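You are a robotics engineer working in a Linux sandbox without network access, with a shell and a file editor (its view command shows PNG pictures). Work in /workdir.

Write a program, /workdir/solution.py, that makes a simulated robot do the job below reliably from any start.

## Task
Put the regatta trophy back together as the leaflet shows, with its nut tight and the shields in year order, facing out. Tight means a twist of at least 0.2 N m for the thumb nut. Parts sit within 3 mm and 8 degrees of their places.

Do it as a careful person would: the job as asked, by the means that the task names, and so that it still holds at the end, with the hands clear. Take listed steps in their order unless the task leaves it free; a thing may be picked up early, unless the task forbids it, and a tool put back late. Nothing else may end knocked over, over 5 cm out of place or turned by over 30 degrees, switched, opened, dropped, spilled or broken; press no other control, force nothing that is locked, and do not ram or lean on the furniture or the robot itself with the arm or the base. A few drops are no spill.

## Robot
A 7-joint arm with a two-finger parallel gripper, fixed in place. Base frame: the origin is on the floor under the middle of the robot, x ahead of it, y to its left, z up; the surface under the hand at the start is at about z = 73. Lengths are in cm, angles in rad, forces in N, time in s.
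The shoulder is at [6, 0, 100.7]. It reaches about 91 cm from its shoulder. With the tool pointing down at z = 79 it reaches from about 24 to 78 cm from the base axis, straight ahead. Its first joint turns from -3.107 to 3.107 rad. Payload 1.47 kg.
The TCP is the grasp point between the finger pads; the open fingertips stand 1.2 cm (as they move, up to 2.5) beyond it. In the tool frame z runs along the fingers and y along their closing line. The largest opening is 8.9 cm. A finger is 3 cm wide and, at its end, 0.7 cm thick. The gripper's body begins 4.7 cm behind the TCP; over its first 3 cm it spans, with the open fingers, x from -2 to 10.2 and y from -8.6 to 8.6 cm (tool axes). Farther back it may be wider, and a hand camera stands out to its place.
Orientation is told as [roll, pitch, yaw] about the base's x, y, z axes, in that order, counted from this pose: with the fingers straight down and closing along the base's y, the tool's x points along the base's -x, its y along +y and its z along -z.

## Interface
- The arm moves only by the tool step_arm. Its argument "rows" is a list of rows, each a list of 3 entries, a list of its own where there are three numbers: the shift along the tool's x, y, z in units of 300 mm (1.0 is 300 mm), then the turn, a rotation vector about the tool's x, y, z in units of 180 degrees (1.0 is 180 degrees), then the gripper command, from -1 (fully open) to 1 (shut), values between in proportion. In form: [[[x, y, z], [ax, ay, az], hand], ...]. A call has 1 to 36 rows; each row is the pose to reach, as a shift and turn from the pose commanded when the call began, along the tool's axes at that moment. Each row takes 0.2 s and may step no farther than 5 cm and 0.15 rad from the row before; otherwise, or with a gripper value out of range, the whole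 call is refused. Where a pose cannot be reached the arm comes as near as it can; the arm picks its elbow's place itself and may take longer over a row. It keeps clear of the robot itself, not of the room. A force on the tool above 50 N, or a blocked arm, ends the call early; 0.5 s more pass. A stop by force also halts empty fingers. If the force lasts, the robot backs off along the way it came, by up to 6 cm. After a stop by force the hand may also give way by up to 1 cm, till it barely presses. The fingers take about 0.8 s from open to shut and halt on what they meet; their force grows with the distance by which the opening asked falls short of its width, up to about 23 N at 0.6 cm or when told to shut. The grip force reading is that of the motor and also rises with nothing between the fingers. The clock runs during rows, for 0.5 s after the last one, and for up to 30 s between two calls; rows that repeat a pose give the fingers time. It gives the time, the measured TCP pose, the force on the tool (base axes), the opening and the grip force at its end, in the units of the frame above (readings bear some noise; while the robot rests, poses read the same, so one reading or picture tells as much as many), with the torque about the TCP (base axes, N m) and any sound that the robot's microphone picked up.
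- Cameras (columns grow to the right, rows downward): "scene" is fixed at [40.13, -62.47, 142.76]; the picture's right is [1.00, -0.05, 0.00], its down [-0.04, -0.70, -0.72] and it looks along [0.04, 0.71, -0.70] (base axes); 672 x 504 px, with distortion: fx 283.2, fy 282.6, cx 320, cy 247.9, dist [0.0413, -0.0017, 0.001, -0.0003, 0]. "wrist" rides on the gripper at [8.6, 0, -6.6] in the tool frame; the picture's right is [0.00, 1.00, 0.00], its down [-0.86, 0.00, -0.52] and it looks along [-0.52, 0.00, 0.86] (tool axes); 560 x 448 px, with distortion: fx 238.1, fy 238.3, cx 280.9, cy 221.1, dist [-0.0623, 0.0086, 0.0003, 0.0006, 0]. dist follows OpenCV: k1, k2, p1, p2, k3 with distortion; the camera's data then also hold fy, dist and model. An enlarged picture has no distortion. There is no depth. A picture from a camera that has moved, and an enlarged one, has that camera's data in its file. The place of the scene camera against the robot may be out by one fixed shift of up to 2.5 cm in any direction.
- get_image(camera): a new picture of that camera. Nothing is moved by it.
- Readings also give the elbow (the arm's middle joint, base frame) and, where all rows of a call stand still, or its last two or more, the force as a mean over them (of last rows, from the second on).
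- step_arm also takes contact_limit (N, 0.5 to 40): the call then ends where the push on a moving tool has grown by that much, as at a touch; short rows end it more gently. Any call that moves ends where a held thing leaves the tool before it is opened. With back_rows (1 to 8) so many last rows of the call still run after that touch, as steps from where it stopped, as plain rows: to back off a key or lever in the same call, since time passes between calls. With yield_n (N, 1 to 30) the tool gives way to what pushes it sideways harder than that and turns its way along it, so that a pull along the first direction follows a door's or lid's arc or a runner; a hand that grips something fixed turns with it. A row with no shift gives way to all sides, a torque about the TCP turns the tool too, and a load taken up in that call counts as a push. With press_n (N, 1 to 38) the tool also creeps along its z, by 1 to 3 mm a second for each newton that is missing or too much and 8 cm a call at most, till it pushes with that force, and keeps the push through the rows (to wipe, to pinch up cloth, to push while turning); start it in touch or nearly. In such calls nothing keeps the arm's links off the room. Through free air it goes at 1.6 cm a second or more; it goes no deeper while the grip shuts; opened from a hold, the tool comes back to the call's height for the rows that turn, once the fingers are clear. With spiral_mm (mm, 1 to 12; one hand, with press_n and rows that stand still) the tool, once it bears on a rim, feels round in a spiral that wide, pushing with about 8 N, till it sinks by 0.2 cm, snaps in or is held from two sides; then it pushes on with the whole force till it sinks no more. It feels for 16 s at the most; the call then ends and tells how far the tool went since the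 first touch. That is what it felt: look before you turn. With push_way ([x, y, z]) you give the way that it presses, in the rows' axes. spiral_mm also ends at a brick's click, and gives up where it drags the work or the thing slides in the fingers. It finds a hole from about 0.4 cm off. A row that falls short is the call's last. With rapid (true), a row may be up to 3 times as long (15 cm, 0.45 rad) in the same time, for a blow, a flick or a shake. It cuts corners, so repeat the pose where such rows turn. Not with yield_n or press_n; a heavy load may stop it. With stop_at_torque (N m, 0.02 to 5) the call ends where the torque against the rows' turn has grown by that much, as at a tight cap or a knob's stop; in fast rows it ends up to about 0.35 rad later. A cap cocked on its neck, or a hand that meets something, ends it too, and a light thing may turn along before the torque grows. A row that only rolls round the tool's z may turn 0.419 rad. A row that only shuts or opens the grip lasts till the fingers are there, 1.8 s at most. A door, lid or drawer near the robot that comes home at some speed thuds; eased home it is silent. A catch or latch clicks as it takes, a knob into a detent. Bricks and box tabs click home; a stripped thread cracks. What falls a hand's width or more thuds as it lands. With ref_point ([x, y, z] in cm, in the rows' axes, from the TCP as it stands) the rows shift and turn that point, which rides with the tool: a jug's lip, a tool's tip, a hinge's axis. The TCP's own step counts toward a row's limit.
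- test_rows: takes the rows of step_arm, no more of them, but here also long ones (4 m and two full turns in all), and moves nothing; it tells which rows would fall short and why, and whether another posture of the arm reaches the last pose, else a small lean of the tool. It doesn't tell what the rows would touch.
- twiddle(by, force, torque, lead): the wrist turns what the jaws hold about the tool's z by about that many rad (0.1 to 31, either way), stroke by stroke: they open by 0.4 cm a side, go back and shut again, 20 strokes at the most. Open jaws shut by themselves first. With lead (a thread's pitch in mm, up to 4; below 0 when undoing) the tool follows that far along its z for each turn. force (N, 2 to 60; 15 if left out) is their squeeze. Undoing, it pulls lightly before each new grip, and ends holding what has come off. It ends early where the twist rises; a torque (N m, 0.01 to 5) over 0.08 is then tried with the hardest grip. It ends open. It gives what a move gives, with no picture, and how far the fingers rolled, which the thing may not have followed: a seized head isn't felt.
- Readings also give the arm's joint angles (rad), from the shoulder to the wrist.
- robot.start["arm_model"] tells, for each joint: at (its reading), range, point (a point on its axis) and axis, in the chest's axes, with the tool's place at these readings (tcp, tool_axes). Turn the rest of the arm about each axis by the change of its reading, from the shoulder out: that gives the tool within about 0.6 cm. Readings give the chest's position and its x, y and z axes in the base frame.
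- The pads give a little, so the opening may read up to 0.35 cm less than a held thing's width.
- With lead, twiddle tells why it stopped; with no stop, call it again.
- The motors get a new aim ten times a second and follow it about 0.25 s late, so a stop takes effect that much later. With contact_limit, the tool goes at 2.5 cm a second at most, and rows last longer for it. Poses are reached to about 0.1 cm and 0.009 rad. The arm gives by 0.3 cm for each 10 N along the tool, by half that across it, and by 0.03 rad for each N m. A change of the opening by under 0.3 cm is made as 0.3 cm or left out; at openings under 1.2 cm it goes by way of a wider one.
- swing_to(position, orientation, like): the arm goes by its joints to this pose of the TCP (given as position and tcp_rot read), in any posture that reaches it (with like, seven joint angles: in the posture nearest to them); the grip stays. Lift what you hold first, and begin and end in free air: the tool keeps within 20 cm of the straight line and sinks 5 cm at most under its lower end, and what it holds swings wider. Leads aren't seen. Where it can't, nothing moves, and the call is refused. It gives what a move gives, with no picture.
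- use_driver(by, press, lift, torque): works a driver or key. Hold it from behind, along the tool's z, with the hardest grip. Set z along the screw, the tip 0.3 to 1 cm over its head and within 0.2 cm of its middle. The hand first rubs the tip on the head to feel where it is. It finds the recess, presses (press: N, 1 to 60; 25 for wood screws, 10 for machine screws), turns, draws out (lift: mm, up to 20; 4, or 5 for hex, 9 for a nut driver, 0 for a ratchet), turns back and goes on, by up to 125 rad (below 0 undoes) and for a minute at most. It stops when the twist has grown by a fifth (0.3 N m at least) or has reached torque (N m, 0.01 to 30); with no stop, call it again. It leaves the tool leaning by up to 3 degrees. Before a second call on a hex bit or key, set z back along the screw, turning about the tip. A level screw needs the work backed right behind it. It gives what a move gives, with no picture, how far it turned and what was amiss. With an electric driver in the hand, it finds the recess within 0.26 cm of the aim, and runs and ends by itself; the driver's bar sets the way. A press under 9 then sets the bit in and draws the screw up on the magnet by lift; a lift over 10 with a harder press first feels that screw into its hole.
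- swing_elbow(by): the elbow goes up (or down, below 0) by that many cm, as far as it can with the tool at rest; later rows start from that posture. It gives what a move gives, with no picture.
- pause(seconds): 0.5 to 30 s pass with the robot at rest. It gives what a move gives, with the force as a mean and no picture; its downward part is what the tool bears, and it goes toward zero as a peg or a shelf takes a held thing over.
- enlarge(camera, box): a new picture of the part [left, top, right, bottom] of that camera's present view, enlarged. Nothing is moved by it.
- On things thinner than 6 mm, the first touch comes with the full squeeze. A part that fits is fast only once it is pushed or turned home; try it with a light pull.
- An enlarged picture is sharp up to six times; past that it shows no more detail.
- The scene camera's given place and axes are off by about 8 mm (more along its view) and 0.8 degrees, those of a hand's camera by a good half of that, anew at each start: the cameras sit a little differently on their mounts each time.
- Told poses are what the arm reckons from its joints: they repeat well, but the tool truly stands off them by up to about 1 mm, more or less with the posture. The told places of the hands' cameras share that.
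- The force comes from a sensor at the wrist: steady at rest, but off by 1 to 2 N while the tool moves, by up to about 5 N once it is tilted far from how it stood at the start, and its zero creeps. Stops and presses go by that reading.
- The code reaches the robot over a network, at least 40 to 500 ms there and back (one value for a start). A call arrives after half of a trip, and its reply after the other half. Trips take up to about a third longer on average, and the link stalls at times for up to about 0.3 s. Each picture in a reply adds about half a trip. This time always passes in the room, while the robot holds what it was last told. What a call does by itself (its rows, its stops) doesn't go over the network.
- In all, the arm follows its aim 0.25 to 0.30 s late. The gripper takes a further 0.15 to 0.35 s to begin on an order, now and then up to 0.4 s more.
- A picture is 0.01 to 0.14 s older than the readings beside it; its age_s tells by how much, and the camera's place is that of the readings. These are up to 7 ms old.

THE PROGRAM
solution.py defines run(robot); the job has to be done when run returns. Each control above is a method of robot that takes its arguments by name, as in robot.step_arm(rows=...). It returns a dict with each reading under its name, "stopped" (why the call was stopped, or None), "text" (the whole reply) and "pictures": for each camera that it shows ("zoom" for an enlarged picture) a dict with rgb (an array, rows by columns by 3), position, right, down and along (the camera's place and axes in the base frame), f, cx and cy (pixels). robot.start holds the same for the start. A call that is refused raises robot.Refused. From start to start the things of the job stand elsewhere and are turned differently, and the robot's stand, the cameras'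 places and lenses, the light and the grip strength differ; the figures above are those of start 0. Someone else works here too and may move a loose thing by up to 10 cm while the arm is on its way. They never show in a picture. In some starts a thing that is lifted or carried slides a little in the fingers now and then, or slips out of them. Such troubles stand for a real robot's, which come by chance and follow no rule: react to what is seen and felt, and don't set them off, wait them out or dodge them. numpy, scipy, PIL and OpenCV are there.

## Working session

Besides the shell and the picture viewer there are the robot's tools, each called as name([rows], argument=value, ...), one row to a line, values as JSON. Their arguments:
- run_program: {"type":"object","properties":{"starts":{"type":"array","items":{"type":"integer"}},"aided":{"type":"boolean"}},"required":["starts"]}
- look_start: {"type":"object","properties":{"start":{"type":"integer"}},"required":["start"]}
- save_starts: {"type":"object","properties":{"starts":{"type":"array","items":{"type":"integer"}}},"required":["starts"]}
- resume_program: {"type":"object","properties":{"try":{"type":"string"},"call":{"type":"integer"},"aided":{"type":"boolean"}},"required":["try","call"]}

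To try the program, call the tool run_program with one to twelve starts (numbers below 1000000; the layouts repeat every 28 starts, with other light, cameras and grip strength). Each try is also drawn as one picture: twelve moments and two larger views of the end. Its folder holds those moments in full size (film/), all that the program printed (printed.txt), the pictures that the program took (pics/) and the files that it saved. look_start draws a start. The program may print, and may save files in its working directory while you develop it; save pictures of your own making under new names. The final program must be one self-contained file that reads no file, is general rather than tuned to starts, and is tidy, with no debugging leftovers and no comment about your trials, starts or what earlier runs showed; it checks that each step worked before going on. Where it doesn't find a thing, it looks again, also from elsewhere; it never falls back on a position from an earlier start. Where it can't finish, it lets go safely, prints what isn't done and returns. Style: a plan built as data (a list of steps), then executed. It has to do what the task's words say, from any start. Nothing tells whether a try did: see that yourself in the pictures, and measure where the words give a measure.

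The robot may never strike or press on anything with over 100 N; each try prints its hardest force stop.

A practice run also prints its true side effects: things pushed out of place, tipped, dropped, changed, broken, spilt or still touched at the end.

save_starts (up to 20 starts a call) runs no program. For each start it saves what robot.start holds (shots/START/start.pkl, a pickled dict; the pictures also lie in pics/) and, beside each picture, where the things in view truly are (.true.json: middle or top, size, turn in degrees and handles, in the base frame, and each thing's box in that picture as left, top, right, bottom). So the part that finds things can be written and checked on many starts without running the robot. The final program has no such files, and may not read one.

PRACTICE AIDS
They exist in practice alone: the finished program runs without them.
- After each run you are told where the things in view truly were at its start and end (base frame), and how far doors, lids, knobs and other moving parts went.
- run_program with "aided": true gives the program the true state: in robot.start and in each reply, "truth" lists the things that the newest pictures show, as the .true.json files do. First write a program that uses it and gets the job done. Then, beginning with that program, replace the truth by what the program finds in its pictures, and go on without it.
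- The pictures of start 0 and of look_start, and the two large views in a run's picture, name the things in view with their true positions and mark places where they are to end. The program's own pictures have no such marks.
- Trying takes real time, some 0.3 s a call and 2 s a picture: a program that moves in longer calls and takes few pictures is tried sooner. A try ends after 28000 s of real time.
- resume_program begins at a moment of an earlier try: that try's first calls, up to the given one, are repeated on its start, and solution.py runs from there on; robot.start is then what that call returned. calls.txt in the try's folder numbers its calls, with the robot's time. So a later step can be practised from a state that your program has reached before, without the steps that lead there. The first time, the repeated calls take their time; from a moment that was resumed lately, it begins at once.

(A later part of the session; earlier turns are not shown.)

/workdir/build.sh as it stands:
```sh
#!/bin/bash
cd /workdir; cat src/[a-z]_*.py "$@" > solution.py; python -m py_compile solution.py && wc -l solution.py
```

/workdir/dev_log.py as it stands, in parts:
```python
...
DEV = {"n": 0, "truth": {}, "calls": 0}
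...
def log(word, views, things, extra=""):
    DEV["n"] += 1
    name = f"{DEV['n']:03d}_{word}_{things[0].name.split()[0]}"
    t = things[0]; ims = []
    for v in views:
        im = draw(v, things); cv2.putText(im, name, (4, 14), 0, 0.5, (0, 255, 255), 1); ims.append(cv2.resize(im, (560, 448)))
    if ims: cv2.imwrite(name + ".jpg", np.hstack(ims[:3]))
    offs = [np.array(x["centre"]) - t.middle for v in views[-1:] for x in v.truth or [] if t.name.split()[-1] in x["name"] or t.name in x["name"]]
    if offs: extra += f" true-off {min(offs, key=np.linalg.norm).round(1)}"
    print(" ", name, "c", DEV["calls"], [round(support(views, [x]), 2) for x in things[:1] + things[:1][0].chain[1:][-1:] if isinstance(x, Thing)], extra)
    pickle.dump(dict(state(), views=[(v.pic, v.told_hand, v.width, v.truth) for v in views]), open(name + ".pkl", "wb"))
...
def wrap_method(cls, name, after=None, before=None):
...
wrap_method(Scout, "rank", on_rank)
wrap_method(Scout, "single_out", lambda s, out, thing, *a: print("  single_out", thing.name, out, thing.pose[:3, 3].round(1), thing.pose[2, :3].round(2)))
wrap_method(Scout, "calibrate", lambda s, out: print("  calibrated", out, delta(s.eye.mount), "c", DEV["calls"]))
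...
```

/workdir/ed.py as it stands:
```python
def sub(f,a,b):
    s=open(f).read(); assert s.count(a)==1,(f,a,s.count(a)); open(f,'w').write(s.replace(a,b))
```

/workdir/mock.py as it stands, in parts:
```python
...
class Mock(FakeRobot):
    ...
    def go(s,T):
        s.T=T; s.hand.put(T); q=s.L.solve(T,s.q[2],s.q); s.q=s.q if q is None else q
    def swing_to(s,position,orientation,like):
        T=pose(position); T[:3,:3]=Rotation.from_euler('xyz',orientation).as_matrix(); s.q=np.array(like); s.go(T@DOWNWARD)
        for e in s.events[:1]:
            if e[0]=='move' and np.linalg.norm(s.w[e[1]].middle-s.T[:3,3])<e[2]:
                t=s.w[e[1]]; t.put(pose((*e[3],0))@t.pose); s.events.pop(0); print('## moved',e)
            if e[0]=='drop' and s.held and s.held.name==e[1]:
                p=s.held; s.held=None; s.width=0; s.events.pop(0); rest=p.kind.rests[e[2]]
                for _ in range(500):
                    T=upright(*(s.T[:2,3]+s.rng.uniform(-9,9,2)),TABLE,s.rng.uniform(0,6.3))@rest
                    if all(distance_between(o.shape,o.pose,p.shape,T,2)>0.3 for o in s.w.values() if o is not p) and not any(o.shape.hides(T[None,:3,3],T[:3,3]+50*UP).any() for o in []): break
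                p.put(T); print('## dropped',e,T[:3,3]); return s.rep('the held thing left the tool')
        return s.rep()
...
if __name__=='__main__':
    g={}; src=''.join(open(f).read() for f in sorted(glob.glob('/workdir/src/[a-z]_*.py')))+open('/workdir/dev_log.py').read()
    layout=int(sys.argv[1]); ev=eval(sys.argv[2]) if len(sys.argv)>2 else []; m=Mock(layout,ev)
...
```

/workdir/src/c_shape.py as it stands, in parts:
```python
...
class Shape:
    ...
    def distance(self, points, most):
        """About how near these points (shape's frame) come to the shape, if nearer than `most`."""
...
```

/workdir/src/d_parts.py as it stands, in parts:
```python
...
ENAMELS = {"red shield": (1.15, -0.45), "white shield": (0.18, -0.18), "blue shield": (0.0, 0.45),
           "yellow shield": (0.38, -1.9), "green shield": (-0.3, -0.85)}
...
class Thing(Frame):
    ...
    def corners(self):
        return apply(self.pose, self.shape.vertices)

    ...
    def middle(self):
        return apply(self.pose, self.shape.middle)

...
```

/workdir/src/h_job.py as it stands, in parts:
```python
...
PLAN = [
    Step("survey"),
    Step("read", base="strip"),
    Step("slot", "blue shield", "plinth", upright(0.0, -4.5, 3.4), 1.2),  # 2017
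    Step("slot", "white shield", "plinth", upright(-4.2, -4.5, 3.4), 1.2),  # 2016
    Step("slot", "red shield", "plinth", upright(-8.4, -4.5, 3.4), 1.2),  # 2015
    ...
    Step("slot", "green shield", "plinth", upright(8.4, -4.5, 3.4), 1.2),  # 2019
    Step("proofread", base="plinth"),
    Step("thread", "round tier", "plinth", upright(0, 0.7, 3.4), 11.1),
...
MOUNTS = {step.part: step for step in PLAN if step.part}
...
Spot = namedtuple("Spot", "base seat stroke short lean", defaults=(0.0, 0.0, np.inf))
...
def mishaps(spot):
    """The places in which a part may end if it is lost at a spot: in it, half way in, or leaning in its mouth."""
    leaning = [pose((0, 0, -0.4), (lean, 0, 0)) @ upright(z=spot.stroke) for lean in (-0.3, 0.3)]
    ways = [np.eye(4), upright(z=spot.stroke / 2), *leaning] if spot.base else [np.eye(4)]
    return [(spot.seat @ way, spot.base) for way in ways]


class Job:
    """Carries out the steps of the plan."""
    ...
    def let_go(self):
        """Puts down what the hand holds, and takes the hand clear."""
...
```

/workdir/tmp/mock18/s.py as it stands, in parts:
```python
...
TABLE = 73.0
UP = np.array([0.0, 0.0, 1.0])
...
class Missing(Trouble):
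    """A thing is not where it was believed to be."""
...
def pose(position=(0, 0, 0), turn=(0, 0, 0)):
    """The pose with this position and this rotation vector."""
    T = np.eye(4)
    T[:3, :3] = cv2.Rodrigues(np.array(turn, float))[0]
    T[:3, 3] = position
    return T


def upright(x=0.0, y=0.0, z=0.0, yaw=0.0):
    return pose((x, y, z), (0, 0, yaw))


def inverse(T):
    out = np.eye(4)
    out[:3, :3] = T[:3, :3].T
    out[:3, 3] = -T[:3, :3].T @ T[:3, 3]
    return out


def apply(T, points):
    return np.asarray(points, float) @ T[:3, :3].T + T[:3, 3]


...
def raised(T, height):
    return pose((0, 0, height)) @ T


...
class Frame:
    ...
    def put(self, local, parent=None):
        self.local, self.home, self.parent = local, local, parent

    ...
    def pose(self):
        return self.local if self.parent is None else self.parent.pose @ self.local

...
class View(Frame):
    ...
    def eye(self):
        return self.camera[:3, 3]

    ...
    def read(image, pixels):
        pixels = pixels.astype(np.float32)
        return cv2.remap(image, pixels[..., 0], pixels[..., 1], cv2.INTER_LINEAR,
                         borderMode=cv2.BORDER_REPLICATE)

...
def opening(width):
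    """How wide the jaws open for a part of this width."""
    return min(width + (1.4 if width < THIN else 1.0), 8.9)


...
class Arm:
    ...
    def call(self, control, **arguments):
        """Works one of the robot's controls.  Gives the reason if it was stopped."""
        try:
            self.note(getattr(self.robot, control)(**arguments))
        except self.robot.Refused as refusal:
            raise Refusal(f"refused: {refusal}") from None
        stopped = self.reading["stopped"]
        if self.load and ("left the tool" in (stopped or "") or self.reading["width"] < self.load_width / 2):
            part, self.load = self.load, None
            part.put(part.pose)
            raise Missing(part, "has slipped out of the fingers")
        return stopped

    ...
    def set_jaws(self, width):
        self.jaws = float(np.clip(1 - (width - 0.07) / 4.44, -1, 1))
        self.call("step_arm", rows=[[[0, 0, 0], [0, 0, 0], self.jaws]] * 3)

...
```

```bash
cd /workdir && cat > dev_drop.py <<'EOF'


# ---- stress: parts are dropped on the way
import zlib
DROP = dict(parts=list(ENAMELS), upto=8, done=set())
plain_deliver, plain_carry = Job.deliver, Job.carry_out
def dropping_deliver(job, skip):
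    arm, part = job.arm, job.arm.load
    if part.name not in DROP["parts"] or part.name in DROP["done"]: return plain_deliver(job, skip)
    DROP["done"].add(part.name); step = MOUNTS[part.name]
    rng = DROP.setdefault("rng", np.random.default_rng(zlib.crc32(str(job.things["plinth"].pose[:2, 3].round()).encode()) + DROP.get("seed", 0)))
    goal = (job.things[step.base].pose @ step.seat)[:3, 3]
    for k in range(80):
        p = part.middle + (goal - part.middle) * rng.uniform(0.2, 0.9) + rng.normal(0, 2.0, 3)
        gap = min(job.things[n].shape.distance(apply(inverse(job.things[n].pose), [(*p[:2], TABLE + 0.5)]), 9) for n in ("plinth", "strip", "block", "hull"))
        if k < 40 and not -1 < gap < 2.0 + 0.2 * part.shape.radius: continue
        T = upright(*p[:2], 0, rng.uniform(-1.5, 1.5)) @ pose(-part.middle * (1, 1, 0)) @ arm.hand.pose
        if job.eye.go(raised(T, TABLE + rng.uniform(7, 10) - part.corners[:, 2].min())): break
    else: return plain_deliver(job, skip)
    job.hints[part] += mishaps(Spot(job.things[step.base], step.seat, step.stroke))
    arm.load = None; part.put(part.pose); arm.set_jaws(opening(arm.load_width))
    print("  ## dropped", part.name, part.middle.round(1))
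    raise Missing(part, "has slipped out of the fingers")
def going_on(job, step):
    if PLAN.index(step) >= DROP["upto"] or step.action == "proofread" and DROP.get("failed"): return
    try: plain_carry(job, step)
    except Defeat as defeat:
        print("  ## GAVE UP", defeat); job.let_go(); job.lost.clear(); DROP["failed"] = True
        if step.part: job.things[step.part].put(upright(0, -80, TABLE))
Job.deliver, Job.carry_out = dropping_deliver, going_on
EOF
python - <<'EOF'
from ed import sub
sub('dev_log.py','''    if offs: extra += f" true-off {min(offs, key=np.linalg.norm).round(1)}"''','''    if offs: extra += f" true-off {min(offs, key=np.linalg.norm).round(1)}"
    if offs and word == "rank": extra += " " + str([(x["centre"][2], x["tilt"]) for x in views[-1].truth if x["name"].split()[-1] in (t.name.split()[-1], "sail") and x["tilt"] > 8])''')
sub('dev_log.py','''print("  single_out", thing.name, out, thing.pose[:3, 3].round(1), thing.pose[2, :3].round(2)))''','''print("  single_out", thing.name, out, thing.middle.round(1), thing.pose[2, :3].round(2), "merit", DEV.get("merit"), "cpu", round(time.process_time())))
wrap_method(Scout, "merit", lambda s, out, *a: DEV.update(merit=round(float(out), 2)))''')
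EOF
./build.sh dev_log.py dev_drop.py && OMP_NUM_THREADS=1 timeout 560 python mock.py 4 "[('drop','blue shield',0)]" 2>&1 | tail -12
```

```text
1996 solution.py
## seated jib [-0.11 -0.   -0.08]
  124_conf_jib c 535 [0.95, 0.93] [ 0.02 -0.    0.08] [ 0.2 -2.4 -0.1]
  125_conf_plinth c 543 [0.85] 
The trophy is together.
  126_conf_plinth c 547 [0.83] 
   face [-8.4 -4.5  3.4] [(0.6, -1, [1.12, -0.39])]
   face [-4.2 -4.5  3.4] [(0.93, -1, [0.18, -0.18])]
   face [ 0.  -4.5  3.4] [(0.51, -1, [0.0, 0.42])]
   face [ 4.2 -4.5  3.4] [(0.89, -1, [0.37, -1.73])]
   face [ 8.4 -4.5  3.4] [(0.6, -1, [-0.29, -0.81])]
END c 547 t 385 cpu 136
                                                                                                                                                                                                                                                                                                                                                                                                                                                                                                                                                                                                                                                                                                                                                                                                                                                                                                                                                                                                                                                                                                                                                                                                                                                                                                                                                                                                                                                                                                                                                                                                                                                                                                                                                                                                                              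                                                                                                                                                                                                                                                                                                                                                                                                                                                                                                                                                                                                                                                                                                                                                                                                                                                                                                                                                                                                                                                                                                                                                                                                                                                                                          
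```

```bash
cd /workdir && ./build.sh dev_log.py dev_drop.py
```

```text
1996 solution.py
```

run_program(starts=[2,5,8,14,19,25], aided=true)

```text
start 2: the program ran to its end; ended at 2797 s after 1453 calls; force stops 0; side effects: none; picture: runs/023_start2/film.png
truly, at the start (base frame, cm): trophy plinth middle [30.6, 49.8, 80.2], turned -52.0 degrees; round tier middle [19.7, 41.7, 73.9], turned -130.0 degrees; bell foot middle [18.2, 70.8, 73.8], turned -133.0 degrees; column middle [12.8, 74.7, 74.3], turned 106.0 degrees; sea disc middle [5.9, 65.6, 73.6], turned -174.0 degrees; boat hull middle [4.7, 51.1, 74.3], turned -59.0 degrees; mainsail middle [46.6, 32.6, 83.0], turned -55.0 degrees; jib sail middle [52.9, 23.5, 81.3], turned -55.0 degrees; rudder middle [44.2, 25.6, 76.2], turned -55.0 degrees; year shield middle [40.2, 18.2, 76.0], turned -45.0 degrees; year shield middle [28.3, 30.2, 76.0], turned -45.0 degrees; year shield middle [44.1, 14.3, 76.0], turned -45.0 degrees; year shield middle [36.2, 22.2, 76.0], turned -45.0 degrees; year shield middle [32.3, 26.2, 76.0], turned -45.0 degrees; thumb nut middle [13.0, 56.6, 73.7], turned -99.0 degrees; red lead middle [-13.2, 75.9, 73.3]
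truly, at the end (base frame, cm): trophy plinth middle [30.6, 49.8, 80.2], turned -52.0 degrees; round tier middle [19.7, 41.7, 73.9], turned -130.0 degrees; bell foot middle [18.2, 70.8, 73.8], turned -133.0 degrees; column middle [12.8, 74.7, 74.3], turned 106.0 degrees; sea disc middle [5.9, 65.6, 73.6], turned -174.0 degrees; boat hull middle [4.6, 51.0, 74.3], turned -60.0 degrees; mainsail middle [46.6, 32.6, 83.0], turned -55.0 degrees; jib sail middle [52.9, 23.5, 81.3], turned -55.0 degrees; rudder middle [44.2, 25.6, 76.2], turned -55.0 degrees; year shield middle [21.9, 53.5, 77.4], turned -52.0 degrees; year shield middle [24.4, 50.2, 77.4], turned -51.0 degrees; year shield middle [34.9, 32.1, 73.2], turned -57.0 degrees; year shield middle [29.6, 43.7, 77.4], turned -52.0 degrees; year shield middle [34.5, 28.9, 74.5], turned -56.0 degrees; thumb nut middle [13.0, 56.6, 73.7], turned -99.0 degrees; leaflet middle [49.6, 60.6, 86.3], turned -47.0 degrees

start 5: the program ran to its end; ended at 1564 s after 962 calls; force stops 0; side effects: none; picture: runs/023_start5/film.png
truly, at the start (base frame, cm): trophy plinth middle [43.2, 48.7, 80.2], turned -37.0 degrees; round tier middle [27.3, 59.3, 73.9], turned 96.0 degrees; bell foot middle [16.5, 70.8, 73.8], turned -106.0 degrees; column middle [26.4, 69.2, 74.3], turned 89.0 degrees; sea disc middle [15.4, 54.7, 73.6], turned -162.0 degrees; boat hull middle [27.1, 39.6, 74.3], turned -49.0 degrees; mainsail middle [62.4, 34.9, 83.0], turned -74.0 degrees; jib sail middle [65.6, 24.3, 81.3], turned -74.0 degrees; rudder middle [57.9, 29.0, 76.2], turned -74.0 degrees; year shield middle [52.6, 9.5, 76.0], turned -60.0 degrees; year shield middle [44.2, 24.1, 76.0], turned -60.0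 degrees; year shield middle [55.4, 4.7, 76.0], turned -60.0 degrees; year shield middle [49.8, 14.4, 76.0], turned -60.0 degrees; year shield middle [47.0, 19.2, 76.0], turned -60.0 degrees; thumb nut middle [13.9, 45.4, 73.7], turned -126.0 degrees; red lead middle [-2.6, 72.3, 73.3]
truly, at the end (base frame, cm): trophy plinth middle [43.2, 48.7, 80.2], turned -37.0 degrees; round tier middle [27.3, 59.3, 73.9], turned 96.0 degrees; bell foot middle [16.5, 70.8, 73.8], turned -106.0 degrees; column middle [26.4, 69.2, 74.3], turned 89.0 degrees; sea disc middle [15.4, 54.7, 73.6], turned -162.0 degrees; boat hull middle [26.9, 39.4, 74.3], turned -49.0 degrees; mainsail middle [62.4, 34.9, 83.0], turned -74.0 degrees; jib sail middle [65.6, 24.3, 81.3], turned -74.0 degrees; rudder middle [57.9, 29.0, 76.2], turned -74.0 degrees; year shield middle [43.7, 42.5, 77.4], turned -38.0 degrees; year shield middle [33.7, 50.1, 77.4], turned -37.0 degrees; year shield middle [40.4, 45.1, 77.4], turned -37.0 degrees; year shield middle [39.6, 30.6, 74.6], turned -19.0 degrees; year shield middle [47.1, 40.0, 77.4], turned -38.0 degrees; thumb nut middle [13.9, 45.4, 73.7], turned -126.0 degrees; leaflet middle [62.6, 58.4, 86.3], turned -45.0 degrees

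start 8: the program ran to its end; ended at 3221 s after 1619 calls; force stops 0; side effects: none; picture: runs/023_start8/film.png
truly, at the start (base frame, cm): trophy plinth middle [63.4, 22.0, 80.2], turned -42.0 degrees; round tier middle [40.8, 28.0, 73.9], turned 115.0 degrees; bell foot middle [52.1, 40.8, 73.8], turned 137.0 degrees; column middle [47.9, 57.7, 74.3], turned -162.0 degrees; sea disc middle [27.6, 42.4, 73.6], turned -51.0 degrees; boat hull middle [31.4, 23.2, 74.3], turned -49.0 degrees; mainsail middle [76.8, 4.4, 83.0], turned -27.0 degrees; jib sail middle [86.6, -0.7, 81.3], turned -27.0 degrees; rudder middle [77.9, -3.0, 76.2], turned -27.0 degrees; year shield middle [60.5, -4.0, 76.0], turned -49.0 degrees; year shield middle [49.5, 8.6, 76.0], turned -49.0 degrees; year shield middle [64.2, -8.2, 76.0], turned -49.0 degrees; year shield middle [56.8, 0.2, 76.0], turned -49.0 degrees; year shield middle [53.2, 4.4, 76.0], turned -49.0 degrees; thumb nut middle [47.4, 20.2, 73.7], turned 161.0 degrees; shield strip middle [56.8, 0.2, 74.0], turned -49.0 degrees
truly, at the end (base frame, cm): trophy plinth middle [63.4, 22.0, 80.2], turned -42.0 degrees; round tier middle [40.8, 28.0, 73.9], turned 115.0 degrees; bell foot middle [52.1, 40.8, 73.8], turned 137.0 degrees; column middle [47.9, 57.7, 74.3], turned -162.0 degrees; sea disc middle [27.6, 42.4, 73.6], turned -51.0 degrees; boat hull middle [31.4, 23.2, 74.3], turned -49.0 degrees; mainsail middle [76.6, 4.1, 83.1], turned -27.0 degrees; jib sail middle [86.6, -0.7, 81.3], turned -27.0 degrees; rudder middle [77.9, -3.0, 76.2], turned -27.0 degrees; year shield middle [54.2, 24.3, 77.4], turned -43.0 degrees; year shield middle [57.3, 21.5, 77.4], turned -41.0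 degrees; year shield middle [60.4, 18.7, 77.4], turned -41.0 degrees; year shield middle [40.1, 47.3, 73.2], turned -30.0 degrees; year shield middle [58.9, 6.0, 74.6], turned -136.0 degrees; thumb nut middle [47.4, 20.2, 73.7], turned 161.0 degrees; shield strip middle [56.7, 0.1, 74.0], turned -48.0 degrees

start 14: the program ran to its end; ended at 2169 s after 1241 calls; force stops 1, the hardest at 50 N; side effects: none; picture: runs/023_start14/film.png
truly, at the start (base frame, cm): trophy plinth middle [38.7, 37.4, 80.2], turned -45.0 degrees; round tier middle [14.0, 34.2, 73.9], turned -10.0 degrees; bell foot middle [22.0, 73.3, 73.8], turned -94.0 degrees; column middle [6.6, 68.5, 74.3], turned -29.0 degrees; sea disc middle [21.9, 58.2, 73.6], turned 7.0 degrees; boat hull middle [4.4, 47.1, 74.3], turned 129.0 degrees; mainsail middle [57.7, 27.0, 83.0], turned -33.0 degrees; jib sail middle [67.0, 20.9, 81.3], turned -33.0 degrees; rudder middle [58.1, 19.5, 76.2], turned -33.0 degrees; year shield middle [33.9, 16.9, 76.0], turned -41.0 degrees; year shield middle [21.2, 27.9, 76.0], turned -41.0 degrees; year shield middle [38.2, 13.3, 76.0], turned -41.0 degrees; year shield middle [29.7, 20.6, 76.0], turned -41.0 degrees; year shield middle [25.4, 24.2, 76.0], turned -41.0 degrees; thumb nut middle [25.4, 49.3, 73.7], turned -42.0 degrees; leaflet middle [52.0, 54.8, 86.3], turned -45.0 degrees
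truly, at the end (base frame, cm): trophy plinth middle [38.7, 37.4, 80.2], turned -45.0 degrees; round tier middle [14.0, 34.2, 73.9], turned -10.0 degrees; bell foot middle [22.0, 73.3, 73.8], turned -94.0 degrees; column middle [6.6, 68.5, 74.3], turned -29.0 degrees; sea disc middle [21.9, 58.2, 73.6], turned 7.0 degrees; boat hull middle [4.4, 47.1, 74.3], turned 129.0 degrees; mainsail middle [57.7, 27.0, 83.0], turned -33.0 degrees; jib sail middle [67.0, 20.9, 81.3], turned -33.0 degrees; rudder middle [58.1, 19.5, 76.2], turned -33.0 degrees; year shield middle [42.4, 19.1, 73.2], turned -42.0 degrees; year shield middle [32.5, 37.2, 77.4], turned -44.0 degrees; year shield middle [50.2, 11.7, 73.2], turned 89.0 degrees; year shield middle [38.6, 31.3, 77.4], turned -44.0 degrees; year shield middle [51.2, 11.5, 73.6], turned -60.0 degrees; thumb nut middle [25.4, 49.3, 73.7], turned -42.0 degrees; shield strip middle [29.6, 20.5, 74.0], turned -41.0 degrees

start 19: the program ran to its end; ended at 3601 s after 1915 calls; force stops 0; side effects: none; picture: runs/023_start19/film.png
truly, at the start (base frame, cm): trophy plinth middle [38.7, 50.1, 80.2], turned -31.0 degrees; round tier middle [21.4, 60.3, 73.9], turned 99.0 degrees; bell foot middle [8.3, 64.6, 73.8], turned 43.0 degrees; column middle [18.6, 68.1, 74.3], turned -18.0 degrees; sea disc middle [8.0, 79.8, 73.6], turned -53.0 degrees; boat hull middle [3.7, 58.1, 74.3], turned -48.0 degrees; mainsail middle [61.7, 36.7, 83.0], turned -57.0 degrees; jib sail middle [67.6, 27.3, 81.3], turned -57.0 degrees; rudder middle [59.0, 29.8, 76.2], turned -57.0 degrees; year shield middle [47.3, 19.1, 76.0], turned -40.0 degrees; year shield middle [34.4, 29.9, 76.0], turned -40.0 degrees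; year shield middle [51.6, 15.6, 76.0], turned -40.0 degrees; year shield middle [43.0, 22.7, 76.0], turned -40.0 degrees; year shield middle [38.7, 26.3, 76.0], turned -40.0 degrees; thumb nut middle [46.9, 29.4, 73.7], turned 80.0 degrees; shield strip middle [43.0, 22.7, 74.0], turned -40.0 degrees
truly, at the end (base frame, cm): trophy plinth middle [31.7, 44.1, 80.2], turned -30.0 degrees; round tier middle [21.4, 60.3, 73.9], turned 99.0 degrees; bell foot middle [8.3, 64.6, 73.8], turned 43.0 degrees; column middle [18.6, 68.1, 74.3], turned -18.0 degrees; sea disc middle [8.0, 79.8, 73.6], turned -53.0 degrees; boat hull middle [3.7, 58.1, 74.3], turned -48.0 degrees; mainsail middle [61.7, 36.7, 83.0], turned -57.0 degrees; jib sail middle [67.6, 27.3, 81.3], turned -57.0 degrees; rudder middle [59.0, 29.8, 76.2], turned -57.0 degrees; year shield middle [46.7, 19.2, 76.0], turned 136.0 degrees; year shield middle [36.7, 36.1, 77.4], turned -29.0 degrees; year shield middle [25.8, 42.3, 77.4], turned -30.0 degrees; year shield middle [34.2, 34.8, 76.1], turned -30.0 degrees; year shield middle [33.3, 31.3, 75.2], turned -85.0 degrees; thumb nut middle [46.9, 29.4, 73.7], turned 80.0 degrees; shield strip middle [42.8, 23.3, 74.0], turned -44.0 degrees

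start 25: the program ran to its end; ended at 3062 s after 1505 calls; force stops 5, the hardest at 262 N; side effects: none; picture: runs/023_start25/film.png
truly, at the start (base frame, cm): trophy plinth middle [37.3, 43.6, 80.2], turned -49.0 degrees; round tier middle [14.5, 56.3, 73.9], turned 127.0 degrees; bell foot middle [2.3, 70.3, 73.8], turned -47.0 degrees; column middle [15.6, 65.4, 74.3], turned -6.0 degrees; sea disc middle [22.4, 39.3, 73.6], turned -105.0 degrees; boat hull middle [9.8, 48.5, 74.3], turned -51.0 degrees; mainsail middle [55.9, 30.1, 83.0], turned -67.0 degrees; jib sail middle [60.2, 19.9, 81.3], turned -67.0 degrees; rudder middle [52.1, 23.7, 76.2], turned -67.0 degrees; year shield middle [46.0, 15.1, 76.0], turned -44.0 degrees; year shield middle [33.9, 26.7, 76.0], turned -44.0 degrees; year shield middle [50.1, 11.2, 76.0], turned -44.0 degrees; year shield middle [42.0, 19.0, 76.0], turned -44.0 degrees; year shield middle [38.0, 22.9, 76.0], turned -44.0 degrees; thumb nut middle [17.6, 72.2, 73.7], turned -76.0 degrees; sail block middle [54.8, 25.1, 75.2], turned -67.0 degrees
truly, at the end (base frame, cm): trophy plinth middle [37.3, 43.6, 80.2], turned -49.0 degrees; round tier middle [14.5, 56.3, 73.9], turned 127.0 degrees; bell foot middle [2.3, 70.3, 73.8], turned -47.0 degrees; column middle [15.6, 65.4, 74.3], turned -6.0 degrees; sea disc middle [22.4, 39.3, 73.6], turned -105.0 degrees; boat hull middle [9.8, 48.5, 74.3], turned -51.0 degrees; mainsail middle [55.9, 30.1, 83.0], turned -67.0 degrees; jib sail middle [60.2, 19.9, 81.3], turned -67.0 degrees; rudder middle [52.1, 23.7, 76.2], turned -67.0 degrees; year shield middle [28.3, 46.9, 77.4], turned 131.0 degrees; year shield middle [39.4, 34.3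, 77.4], turned -49.0 degrees; year shield middle [26.6, 61.2, 73.2], turned -90.0 degrees; year shield middle [36.3, 34.1, 74.7], turned 30.0 degrees; year shield middle [37.4, 30.5, 73.9], turned -80.0 degrees; thumb nut middle [17.6, 72.2, 73.7], turned -76.0 degrees; shield strip middle [41.8, 18.7, 74.0], turned -45.0 degrees
```

```bash
cd /workdir; cat > sum2.sh <<'EOF'
#!/bin/bash
# sum2.sh RUN START: the story of the drops
grep -h "##\|trying\|single_out\|drag\|REFUSED\|Stop\|Not done\|together\|Traceback\|Error\|  spot\|force on\|above 50" runs/$1_start$2/printed.txt | grep -v "single_out \(strip\|hull\|round\|bell\|column\|thumb\|sea\).*cpu [0-9]\{1,2\}$" | sed 's/; trying again//; s/ cpu [0-9]*//; s/ shield//; s/ cost.*//; s/single_out/SO/; s/short 0.0//; s/the [a-z]* has slipped out of the fingers/slip/' | cut -c1-100 | tr '\n' '|' | sed 's/  */ /g; s/## dropped/\n## dropped/g'; echo
EOF
chmod +x sum2.sh; ./sum2.sh 023 25; grep -n "swing_to c\|step_arm c" runs/023_start25/printed.txt | grep -v "spiral\|touch" | cut -c1-170 | head
```

```text
 
## dropped blue [37.7 37. 82.8]|slip| SO blue True [36.7 39.3 76.6] [ 0. -1. -0.] merit 0.86| step_arm c 115 [36.8, 39.15, 79.23] [-0.7, 0.2, -0.3] w 0.0 stopped in row 28: the force on the| step_arm c 116 [33.18, 41.3, 78.84] [-1.1, 0.1, 0.7] w 0.0 spiral stopped in row 16: the force o| drag blue True|the blue had to be drawn into the open| SO blue True [36.7 39.3 76.6] [ 0. -1. -0.] merit 0.86| step_arm c 151 [36.8, 39.06, 79.23] [-0.7, 0.2, 0.1] w 0.0 stopped in row 28: the force on the | step_arm c 152 [33.27, 41.08, 78.84] [-0.7, 0.1, -0.4] w 0.0 spiral stopped in row 15: the force| drag blue True|the blue had to be drawn into the open| SO blue True [36.7 39.3 76.6] [ 0. -1. -0.] merit 0.84| step_arm c 187 [36.83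, 39.08, 79.23] [-0.6, -0.3, -0.2] w 0.0 stopped in row 28: the force on t| drag blue True|the blue had to be drawn into the open| SO blue True [36.7 39.3 76.6] [ 0. -1. -0.] merit 0.87| step_arm c 223 [36.82, 39.16, 79.24] [-0.5, -0.3, -0.2] w 0.0 stopped in row 27: the force on t| drag blue True|the blue had to be drawn into the open| SO blue True [36.7 39.3 76.6] [ 0. -1. -0.] merit 0.86| step_arm c 259 [36.87, 39.01, 79.23] [-0.2, -0.1, 0.0] w 0.0 stopped in row 28: the force on th| drag blue True|the blue had to be drawn into the open| SO blue True [36.7 39.3 76.6] [ 0. -1. -0.] merit 0.86| step_arm c 295 [36.91, 39.1, 79.22] [-0.7, -0.2, 0.1] w 0.0 stopped in row 28: the force on the| drag blue True|the blue had to be drawn into the open| SO blue True [36.7 39.3 76.6] [ 0. -1. -0.] merit 0.86| step_arm c 331 [36.84, 39.08, 79.22] [-0.2, -0.9, -0.2] w 0.0 stopped in row 27: the force on t| drag blue True|the blue had to be drawn into the open| SO blue True [36.7 39.3 76.6] [ 0. -1. -0.] merit 0.86| step_arm c 367 [36.82, 39.06, 79.22] [-0.3, -0.8, 0.2] w 0.0 stopped in row 28: the force on th| drag blue True|the blue had to be drawn into the open| SO blue True [36.7 39.3 76.6] [ 0. -1. -0.] merit 0.86| step_arm c 403 [36.98, 39.14, 79.24] [-0.8, -0.5, -0.3] w 0.0 stopped in row 28: the force on t| step_arm c 404 [33.54, 41.12, 78.83] [-0.3, -0.5, -0.1] w 0.0 spiral stopped in row 14: the forc| drag blue True|the blue had to be drawn into the open| SO blue True [36.7 39.3 76.6] [ 0. -1. -0.] merit 0.85| step_arm c 439 [36.94, 39.1, 79.22] [-0.8, -0.6, 0.1] w 0.0 stopped in row 28: the force on the| drag blue True|the blue had to be drawn into the open| SO blue True [36.7 39.3 76.6] [ 0. -1. -0.] merit 0.86| step_arm c 475 [36.92, 39.06, 79.22] [-0.5, -1.0, -0.1] w 0.0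 stopped in row 27: the force on t| step_arm c 476 [36.41, 39.41, 79.22] [-0.4, -1.0, -0.2] w 0.0 spiral stopped in row 4: the force| drag blue True|the blue had to be drawn into the open| ## GAVE UP too many attempts to slot the blue have failed| 
## dropped white [33.5 28.8 83.3]|slip| SO white True [36.7 39.3 76.6] [ 0. -1. -0.] merit 0.86| step_arm c 531 [36.87, 39.05, 79.24] [-0.7, -0.8, -0.2] w 0.0 stopped in row 28: the force on t| drag white True|the white had to be drawn into the open| SO white True [36.8 39.3 76.6] [ 0. -1. -0.] merit 0.85| step_arm c 567 [36.84, 39.09, 79.23] [-0.5, -0.8, -0.2] w 0.0 stopped in row 28: the force on t| drag white True|the white had to be drawn into the open| SO white True [36.7 39.3 76.6] [ 0. -1. -0.] merit 0.85| step_arm c 603 [36.87, 39.07, 79.22] [-0.8, -1.0, 0.1] w 0.0 stopped in row 27: the force on th| drag white True|the white had to be drawn into the open| SO white True [36.8 39.3 76.6] [ 0. -1. -0.] merit 0.86| step_arm c 639 [36.88, 39.05, 79.23] [-0.6, -0.6, 0.2] w 0.0 stopped in row 27: the force on th| drag white True|the white had to be drawn into the open| SO white True [36.7 39.3 76.6] [ 0. -1. -0.] merit 0.85| step_arm c 675 [36.94, 39.1, 79.21] [-0.8, -0.9, 0.1] w 0.0 stopped in row 28: the force on the| drag white True|the white had to be drawn into the open| SO white True [36.7 39.3 76.6] [ 0. -1. -0.] merit 0.86| step_arm c 711 [36.91, 39.1, 79.25] [-0.3, -1.0, -0.1] w 0.0 stopped in row 28: the force on th| step_arm c 713 [33.15, 41.64, 79.41] [0.3, -0.6, 3.3] w 0.0 stopped in row 2: the force on the | drag white True|the white had to be drawn into the open| SO white True [36.8 39.3 76.6] [ 0. -1. -0.] merit 0.86| step_arm c 747 [36.92, 39.06, 79.23] [-0.7, -0.7, 0.0] w 0.0 stopped in row 28: the force on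 th| drag white True|the white had to be drawn into the open| SO white True [36.7 39.3 76.6] [ 0. -1. -0.] merit 0.83| step_arm c 783 [36.86, 39.07, 79.24] [-0.9, -0.9, 0.4] w 0.0 stopped in row 28: the force on th| drag white True|the white had to be drawn into the open| SO white True [36.7 39.3 76.6] [ 0. -1. -0.] merit 0.86| step_arm c 819 [36.93, 39.06, 79.22] [-0.7, -1.1, -0.1] w 0.0 stopped in row 27: the force on t| drag white True|the white had to be drawn into the open| SO white True [36.7 39.3 76.6] [ 0. -1. -0.] merit 0.88| step_arm c 855 [36.98, 39.03, 79.23] [-0.5, -1.0, 0.5] w 0.0 stopped in row 28: the force on th| drag white True|the white had to be drawn into the open| SO white True [36.7 39.3 76.6] [ 0. -1. -0.] merit 0.86| step_arm c 891 [36.95, 39.08, 79.24] [-0.4, -1.4, 0.1] w 0.0 stopped in row 28: the force on th| drag white True|the white had to be drawn into the open| ## GAVE UP too many attempts to slot the white have failed|slip| SO red True [45.8 14.9 76.1] [-0. 0.16 0.99] merit 0.91| 
## dropped red [30.5 40.4 84.4]|slip| SO red True [36.7 39.3 76.6] [ 0. -1. -0.] merit 0.87| step_arm c 988 [36.88, 39.08, 79.23] [-1.5, -1.7, 2.2] w 0.0 stopped in row 28: the force on th| drag red True|the red had to be drawn into the open| SO red True [30.1 38.2 73.2] [ 0. -1. -0.] merit 0.81| step_arm c 1033 [29.61, 36.1, 75.73] [1.7, -0.2, 1.0] w 4.28 stopped in row 33: the force on th| spot plinth [-8.4 -4.5 3.4] 1.0 lean -51| 
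## dropped yellow [38. 31.5 84. ]|slip| SO yellow True [36.8 39.3 76.7] [-0. -1. -0.] merit 0.85| step_arm c 1110 [37.14, 39.52, 79.05] [0.5, 0.9, 1.0] w 5.29 stopped in row 27: the force on th|the yellow is not between the fingers| SO yellow True [37.1 38.7 76.7] [-0. -1. -0.] merit 0.87| step_arm c 1151 [37.48, 38.97, 79.1] [-0.5, -0.1, 2.0] w 5.29 stopped in row 29: the force on t| spot None [27.4 61.4 73.2] -0.0 lean 27|slip| SO yellow True [32.3 45.7 76.7] [ 0. -1. -0.] merit 0.83| step_arm c 1194 [32.59, 45.64, 79.07] [-1.5, 0.1, 1.2] w 5.31 stopped in row 33: the force on t| spot None [25.7 60.4 73.2] -0.0 lean 23| step_arm c 1206 [26.35, 61.3, 75.91] [0.4, -1.0, 1.5] w 4.39 stopped in row 21: the force on th| step_arm c 1216 [26.59, 61.05, 75.25] [-0.3, -0.6, 1.4] w 5.36 stopped in row 27: the force on | spot None [25.6 60.9 73.2] -0.0 lean 1| step_arm c 1225 [26.58, 60.96, 75.53] [-0.9, -0.5, 1.2] w 4.39 stopped in row 21: the force on | step_arm c 1235 [27.75, 61.04, 75.38] [-0.7, -1.2, 1.6] w 4.39 stopped in row 25: the force on | spot None [25.6 60.9 73.2] -0.0 lean 0| step_arm c 1244 [27.87, 60.99, 75.59] [-0.7, -0.5, 1.2] w 3.4 stopped in row 20: the force on t| step_arm c 1254 [26.9, 60.81, 75.31] [-0.8, -1.2, 1.8] w 5.29 stopped in row 26: the force on t| spot None [25.6 60.9 73.2] -0.0 lean 2| step_arm c 1263 [26.55, 60.99, 75.61] [-0.7, -0.4, 1.1] w 4.39 stopped in row 21: the force on | step_arm c 1273 [26.65, 61.07, 75.23] [-0.7, -1.2, 1.4] w 5.36 stopped in row 26: the force on | spot None [25.6 60.9 73.2] -0.0 lean -2| step_arm c 1282 [26.57, 61.25, 75.53] [-0.5, -1.0, 1.8] w 4.39 stopped in row 20: the force on | step_arm c 1292 [27.36, 61.21, 75.45] [-0.8, -1.8, 1.8] w 4.37 stopped in row 23: the force on |the fingers did not get round the yellow: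 stopped in row 23: the force on the tool changed by as muc| step_arm c 1301 [26.66, 61.09, 75.28] [-0.6, -1.0, 1.5] w 5.36 stopped in row 26: the force on | spot None [25.6 60.9 73.2] -0.0 lean 2| step_arm c 1310 [26.65, 61.12, 75.55] [-0.9, -1.0, 1.5] w 4.39 stopped in row 21: the force on | step_arm c 1320 [26.59, 61.18, 75.22] [-0.6, -1.2, 1.7] w 5.36 stopped in row 26: the force on | spot None [25.6 60.9 73.2] -0.0 lean -2| step_arm c 1329 [26.59, 61.2, 75.51] [-0.8, -0.6, 1.0] w 4.39 stopped in row 21: the force on t| step_arm c 1339 [26.62, 61.17, 75.23] [-1.2, -1.0, 1.7] w 5.36 stopped in row 27: the force on | spot None [25.6 60.9 73.2] -0.0 lean -2| step_arm c 1348 [26.64, 61.27, 75.51] [-0.5, -0.9, 1.3] w 4.39 stopped in row 20: the force on | ## GAVE UP too many attempts to slot the yellow have failed| 
## dropped green [38.3 29. 82.6]|slip| SO green False [38. 22.5 76.9] [0.03 0.01 1. ] merit 0.39| SO green True [33.4 28.6 77.4] [-0. 0.01 1. ] merit 0.86| spot plinth [ 8.4 -4.5 3.4] 1.0 lean 0|Not done: blue, white shield, yellow shield, round tier, bell foot, column, sea disc, hull, thumb nu|
39:    step_arm c 115 [36.8, 39.15, 79.23] [-0.7, 0.2, -0.3] w 0.0  stopped in row 28: the force on the tool changed by as much as was ask 
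48:    step_arm c 151 [36.8, 39.06, 79.23] [-0.7, 0.2, 0.1] w 0.0  stopped in row 28: the force on the tool changed by as much as was ask 
57:    step_arm c 187 [36.83, 39.08, 79.23] [-0.6, -0.3, -0.2] w 0.0  stopped in row 28: the force on the tool changed by as much as was ask 
66:    step_arm c 223 [36.82, 39.16, 79.24] [-0.5, -0.3, -0.2] w 0.0  stopped in row 27: the force on the tool changed by as much as was ask 
75:    step_arm c 259 [36.87, 39.01, 79.23] [-0.2, -0.1, 0.0] w 0.0  stopped in row 28: the force on the tool changed by as much as was ask 
84:    step_arm c 295 [36.91, 39.1, 79.22] [-0.7, -0.2, 0.1] w 0.0  stopped in row 28: the force on the tool changed by as much as was ask 
93:    step_arm c 331 [36.84, 39.08, 79.22] [-0.2, -0.9, -0.2] w 0.0  stopped in row 27: the force on the tool changed by as much as was ask 
102:    step_arm c 367 [36.82, 39.06, 79.22] [-0.3, -0.8, 0.2] w 0.0  stopped in row 28: the force on the tool changed by as much as was ask 
111:    step_arm c 403 [36.98, 39.14, 79.24] [-0.8, -0.5, -0.3] w 0.0  stopped in row 28: the force on the tool changed by as much as was ask 
120:    step_arm c 439 [36.94, 39.1, 79.22] [-0.8, -0.6, 0.1] w 0.0  stopped in row 28: the force on the tool changed by as much as was ask 
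```

```bash
cd /workdir && cat > sum2.sh <<'EOF'
#!/bin/bash
# sum2.sh RUN START: the story of the drops
grep -h "##\|trying\|single_out\|REFUSED\|Stop\|together\|Traceback\|Error\|  spot" runs/$1_start$2/printed.txt | grep -v "single_out \(strip\|hull\|round\|bell\|column\|thumb\|sea\).*cpu [0-9]\{1,2\}$" | sed 's/; trying again//; s/ cpu [0-9]*//; s/ shield//; s/single_out [a-z]*/SO/; s/  spot \([A-Za-z]*\).*lean \([-0-9]*\).*/>\1 \2/; s/.*slipped out of the fingers/slip/; s/.*drawn into the open/DRAG/; s/ merit//; s/True/T/; s/False.*\] /F /; s/: stopped.*//; s/the [a-z]* is not/not/; s/too many.*//' | cut -c1-70 | tr '\n' '|' | sed 's/  */ /g; s/## dropped/\n## /g; s/\[ /[/g' | cut -c1-${3:-420}; echo
EOF
ls runs/023_start25 | grep -v "jpg\|pkl"; grep -n -i "force" runs/023_start25/calls.txt | grep -v "as much as" | head -8 | cut -c1-250; tail -3 runs/023_start25/calls.txt | cut -c1-200; grep -n "c [0-9]* \[" runs/023_start25/printed.txt | grep "stopped\|force" | grep -v "as much as" | cut -c1-200 | head
```

```text
calls.txt
film
film.png
front.png
pics
printed.txt
solution.py
1503 3060.2 s swing_to
1504 3061.6 s step_arm
1505 3062.0 s enlarge
40:    step_arm c 116 [33.18, 41.3, 78.84] [-1.1, 0.1, 0.7] w 0.0 spiral stopped in row 16: the force on the tool passed its limit at 97 N (the 
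49:    step_arm c 152 [33.27, 41.08, 78.84] [-0.7, 0.1, -0.4] w 0.0 spiral stopped in row 15: the force on the tool passed its limit at 50 N (the 
112:    step_arm c 404 [33.54, 41.12, 78.83] [-0.3, -0.5, -0.1] w 0.0 spiral stopped in row 14: the force on the tool passed its limit at 50 N (the 
130:    step_arm c 476 [36.41, 39.41, 79.22] [-0.4, -1.0, -0.2] w 0.0 spiral stopped in row 4: the force on the tool passed its limit at 50 N (the  
194:    step_arm c 713 [33.15, 41.64, 79.41] [0.3, -0.6, 3.3] w 0.0  stopped in row 2: the force on the tool passed its limit at 262 N (the 
248:    step_arm c 909 [46.06, 15.13, 82.66] [-0.6, -0.8, 0.0] w 0.0  stopped in row 6: the held thing left the tool; the commanded pose is  
```

```bash
cd /workdir && for s in 2 5 8 14 19; do echo "== $s"; ./sum2.sh 023 $s; done
```

```text
== 2
 
##  blue [39.3 28.7 84. ]|slip| SO T [37.4 27.9 73.2] [0. -1. -0.] 0.82|DRAG| SO T [34.8 32. 73.2] [0. -1. -0.] 0.82|the blue offers no grip| SO T [34.8 32. 73.2] [0. -1. -0.] 0.83|the blue offers no grip| SO T [34.8 32. 73.2] [0. -1. -0.] 0.83|the blue offers no grip| SO T [34.8 32. 73.2] [0. -1. -0.] 0.83|the blue offers no grip| SO T [34.8 32. 73.2] [0. -1. -0.] 0.83|the blue offers no grip| SO T [34.8 32. 73.2] [
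##  white [28.2 35. 82.2]|slip| SO T [28.3 37.5 73.2] [0. -1. -0.] 0.82|DRAG| SO T [34.8 32. 73.2] [0. -1. -0.] 0.8|the white offers no grip| SO T [34.8 32. 73.2] [0. -1. -0.] 0.83|the white offers no grip| SO T [23.5 36.6 73.2] [0. -1. -0.] 0.81|>None -1|DRAG| SO T [10.1 51.5 73.2] [0. -1. -0.] 0.84|>plinth -50| 
##  red [24.8 43.9 83.4]|slip| SO T [25.3 42.3 73.2] [0. -1. -0.] 0.8|DRAG| SO T [34.8 32. 73.2] [0. -1. -0.] 0.82|the red offers no grip| SO T [24.2 37.4 73.2] [0. -1. -0.] 0.82|>strip -47|>plinth 0| 
##  yellow [30.9 35.6 83.9]|slip| SO T [31.9 33.5 73.2] [0. -1. -0.] 0.82|DRAG| SO T [29.5 37.6 73.2] [0. -1. -0.] 0.84|DRAG| SO T [25.5 40.4 73.2] [0. 1. -0.] 0.82|>strip -48|>plinth 0| 
##  green [35.1 29. 82.9]|slip| SO T [34.9 32. 73.2] [0. -1. -0.] 0.78|the green offers no grip| SO T [34.9 32. 73.2] [0. -1. -0.] 0.79|the green offers no grip| SO T [34.9 32. 73.2] [0. -1. -0.] 0.79|the green offers no grip| SO T [34.9 32. 73.2] [0. -1. -0.] 0.78|the green offers no grip| SO T [34.8 32. 73.2] [0. -1. -0.] 0.79|the green offers no grip| SO T [34.9 32. 73.2] [0. -1. -0.] 0.79|the green offers no grip

== 5
 
##  blue [48.9 22.2 83.6]|slip| SO T [54.4 27.9 73.2] [0. -1. -0.] 0.78|DRAG| SO T [49.6 28.8 73.2] [0. -1. -0.] 0.79|>plinth -49| 
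##  white [42.2 25.1 82.3]|slip| SO F 0.29| SO F 0.53| SO T [41.4 28. 74.5] [-0.01 -0.85 -0.53] 0.71|not between the fingers| SO T [40.4 27.8 73.2] [0. -1. -0.] 0.71|the fingers did not get round the white|>None 2|the white offers no grip| SO T [43.1 34. 73.2] [0. -1. -0.] 0.8|the fingers did not get round the white|the fingers did not get round the white|the fingers did not get round the white|the fingers did not ge
##  red [45.2 23.8 84.8]|slip| SO T [43.1 34. 73.2] [0. -1. -0.] 0.76|>plinth -42| 
##  yellow [43. 29.3 82.3]|slip| SO F 0.31| REFUSED swing_to it found no way there; nothing moved| SO T [45.2 23.7 77.4] [-0. 0.01 1. ] 0.79|>plinth 1| 
##  green [45.5 22.8 84.4]|slip| SO T [43.1 22.3 75.3] [-0. 1. -0.] 0.8|>strip -46|>plinth 0|

== 8
 
##  blue [59.8 1.2 83.5]|slip| SO T [61.6 5.1 73.2] [0. -1. -0.] 0.81|>None 1|>plinth 56| 
##  white [55.4 20.9 84.8]|slip| SO F 0.31| SO T [55.2 18.5 74.8] [-0.96 0. 0.29] 0.78|>plinth -33| 
##  red [58.3 5.3 82.3]|slip| SO F 0.32| SO F 0.48| SO T [58.4 5.5 75.2] [0.02 0.05 1. ] 0.73|>plinth 0| 
##  yellow [58. 3.3 85. ]|slip| SO F 0.32| SO T [62.8 4.6 74.8] [-1. -0.01 0.01] 0.83|DRAG| SO T [62.4 5.1 73.2] [0. -1. -0.] 0.81|>None 1|>strip 55|slip| SO T [77. 13.7 73.2] [0. 1. -0.] 0.83|not between the fingers| SO T [80.2 15.2 73.2] [0. 1. -0.] 0.84|DRAG| SO T [76.2 12.4 73.2] [-0. 1. -0.] 0.83|not between the fingers| SO T [76.3 12.5 73.2] [0. 1. -0.] 0.83|not between the fingers| SO T [75.6 12.1 73.2] [0. -1
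##  green [57.5 4.5 82.8]|slip| SO T [75. 10.9 73.2] [0. -1. -0.] 0.79|DRAG| SO T [79.1 13.6 73.2] [-0. 1. -0.] 0.86|DRAG| SO T [74.9 10.8 73.2] [0. -1. -0.] 0.78|DRAG| SO T [79. 13.5 73.2] [-0. 1. -0.] 0.87|>None 24|>strip -49|>plinth 0|slip| SO T [56.3 12.5 73.2] [0. -1. -0.] 0.76|not between the fingers| SO T [56.3 13.1 73.2] [0. -1. -0.] 0.78|not between the fingers| SO T [56.4 13.2 73.2] [0. -1. -0.] 0.76|not be

== 14
 
##  blue [36.9 28.4 84.8]|slip| SO T [36.2 26.2 73.2] [0. -1. -0.] 0.85|>None 1|not between the fingers| SO T [50.7 11.7 73.2] [0. 1. -0.] 0.82|>None 1|not between the fingers| SO T [49.9 11.8 73.2] [-0. 1. -0.] 0.84|>None 1|>None 0|not between the fingers| SO T [53.4 11.8 73.2] [-0. 1. -0.] 0.83|>None 0|not between the fingers| REFUSED swing_to it found no way there; nothing moved| SO T [48.5 11.6 73.2] [-0. 1. -0.]
##  white [33.3 36.2 83.6]|slip| SO T [32.5 38.6 76.6] [0. -1. -0.] 0.82|>plinth -47|no free way for the arm|no free way for the arm|no free way for the arm| 
##  red [35.5 20.7 82.5]|slip| REFUSED swing_to it found no way there; nothing moved| SO T [48.6 11.8 73.2] [-0. 1. -0.] 0.85| REFUSED swing_to it found no way there; nothing moved|>None 1|not between the fingers| SO T [50.3 11.7 73.2] [0. 1. -0.] 0.83|slip| SO T [50.2 11.6 73.2] [-0. 1. -0.] 0.82|>None 0|>None 1|not between the fingers| SO T [50.4 11.7 73.2] [0. 1. -0.] 0.85|>None 0|not between the fingers| ## GAVE 
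##  yellow [36.7 28.8 82.6]|slip| SO T [35.7 28.3 73.2] [0. -1. -0.] 0.83|DRAG| SO T [36.7 23.4 73.2] [0. -1. -0.] 0.85|>plinth -49| REFUSED swing_to it found no way there; nothing moved| REFUSED swing_to it found no way there; nothing moved| 
##  green [30.6 26.3 84.3]|slip| SO T [37.3 19.9 73.2] [0. 1. -0.] 0.86|DRAG| SO T [50.1 11.6 73.2] [-0. 1. -0.] 0.81|slip| SO T [32.5 25. 73.2] [0. -1. -0.] 0.85|>None -3|>None 3|>None -2|>None -2|>None -2|>None -1|>None -1|>None -1|slip| ## GAVE UP |

== 19
the pictures of the plinth do not agree|not in sight|not in sight|not in sight| 
##  blue [39.7 26.8 85. ]|slip| SO F 0.32| SO T [36.3 27.9 76.9] [1. 0.01 0.01] 0.82|DRAG| SO F 0.32| SO T [34.7 30.2 76.1] [-0. -0.15 0.99] 0.88|not between the fingers| SO F 0.23| SO F 0.42| SO F 0.32| SO F 0.32| SO F 0.0| SO F 0.0| ## GAVE UP the blue is nowhere to be seen|the fingers did not get round the white|not where it was| SO T [34.7 31.1 76.2] [-0. -0.15 0.99] 0.88| 
##  white [29.3 39.3 85.2]|slip| SO T [22.7 34.6 73.2] [0. -1. -0.] 0.84|the white has shifted|not between the fingers| SO T [36.6 28.8 75.2] [0. -1. -0.] 0.86|>plinth -38| REFUSED swing_to it found no way there; nothing moved| 
##  red [33.2 31.8 83. ]|slip| SO T [23.1 35.5 73.2] [0. -1. -0.] 0.85|the fingers did not get round the red|the fingers did not get round the red|>None 1|>None 1|>None -2|DRAG| SO T [34.8 29.5 75.2] [-0. -1. -0.] 0.87|not between the fingers| SO T [56.1 21.9 73.2] [0. -1. -0.] 0.85|>None 1|>None -2|slip| SO T [34.2 32.1 75.2] [-0. -1. -0.] 0.86|>strip -49| ## GAVE UP | 
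##  yellow [34. 33.7 83.4]|slip| SO T [53. 26.1 73.2] [0. -1. -0.] 0.88|>None 1|>None 0|>None -2|>None -2|DRAG| SO T [56.2 22.1 73.2] [0. -1. -0.] 0.84|>None 2|slip| SO T [52.7 26.1 73.2] [0. -1. -0.] 0.86|>None -1|>None 0|>None 0|not between the fingers| SO T [54.1 26. 73.2] [0. -1. -0.] 0.89|>None 1| ## GAVE UP | 
##  green [35.8 32.4 82.6]|slip| SO T [53.1 25.9 73.2] [0. -1. -0.] 0.88|>None 1|>None 0|>None 1|>None -1|>None 0|>None -1|>None -2|slip| SO T [52.9 26. 73.2] [0. -1. -0.] 0.89|slip| SO T [53.1 25.4 73.2] [0. -1. -0.] 0.87|>plinth -43| REFUSED swing_to it found no way there; nothing moved|the hand did not get there: None|>plinth -43|
```

```bash
cd /workdir && cat > t49.py <<'EOF'
import glob,re,collections,sys
res=collections.defaultdict(list)
for f in sorted(glob.glob(f'runs/{sys.argv[1]}_start*/printed.txt')):
    L=open(f).read().split('\n'); s=f.split('start')[1].split('/')[0]
    for i,l in enumerate(L):
        m=re.match(r'  grip w ([\d.]+) lean (-?\d+)',l)
        if m and float(m[1])>1.2:
            out='?'; tag=''
            for k in L[i+1:i+12]:
                if '_conf_' in k: tag=k.split()[0][:3]
                if 'trying' in k: out=re.sub(r'the \w+ shield ','',k.split(';')[0].split(':')[0])[:22]; break
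                if '  spot' in k: out='ok'; break
            res[(m[1],abs(int(m[2]))//20*20,out)].append(f'{s}:{tag}')
for k,v in sorted(res.items()): print(k,len(v),v[:7])
EOF
python t49.py 023
```

```text
('3.4', 0, 'has shifted') 1 ['19:074']
('3.4', 0, 'has slipped out of the') 2 ['14:095', '14:141']
('3.4', 0, 'ok') 22 ['14:021', '14:030', '14:039', '14:044', '14:053', '14:062', '14:086']
('3.4', 0, 'the fingers did not ge') 4 ['19:092', '19:094', '25:122', '5:047']
('3.4', 20, 'is not between the fin') 1 ['5:043']
('3.4', 20, 'ok') 2 ['8:024', '8:084']
('3.4', 40, 'has slipped out of the') 1 ['19:234']
('3.4', 40, 'is not between the fin') 1 ['19:041']
('3.4', 40, 'ok') 13 ['14:074', '14:127', '19:080', '19:131', '19:238', '2:058', '2:074']
('3.4', 40, 'the fingers did not ge') 7 ['5:056', '5:058', '5:060', '5:062', '5:064', '5:066', '5:068']
('4.4', 0, 'has slipped out of the') 2 ['14:185', '19:127']
('4.4', 0, 'is not between the fin') 18 ['14:026', '14:035', '14:049', '14:058', '14:067', '14:091', '14:109']
('4.4', 0, 'ok') 29 ['14:145', '14:150', '14:155', '14:160', '14:165', '14:170', '14:175']
('4.4', 0, 'the fingers did not ge') 1 ['8:151']
('4.4', 20, 'is not between the fin') 1 ['25:088']
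('4.4', 20, 'ok') 3 ['25:092', '25:097', '8:122']
```

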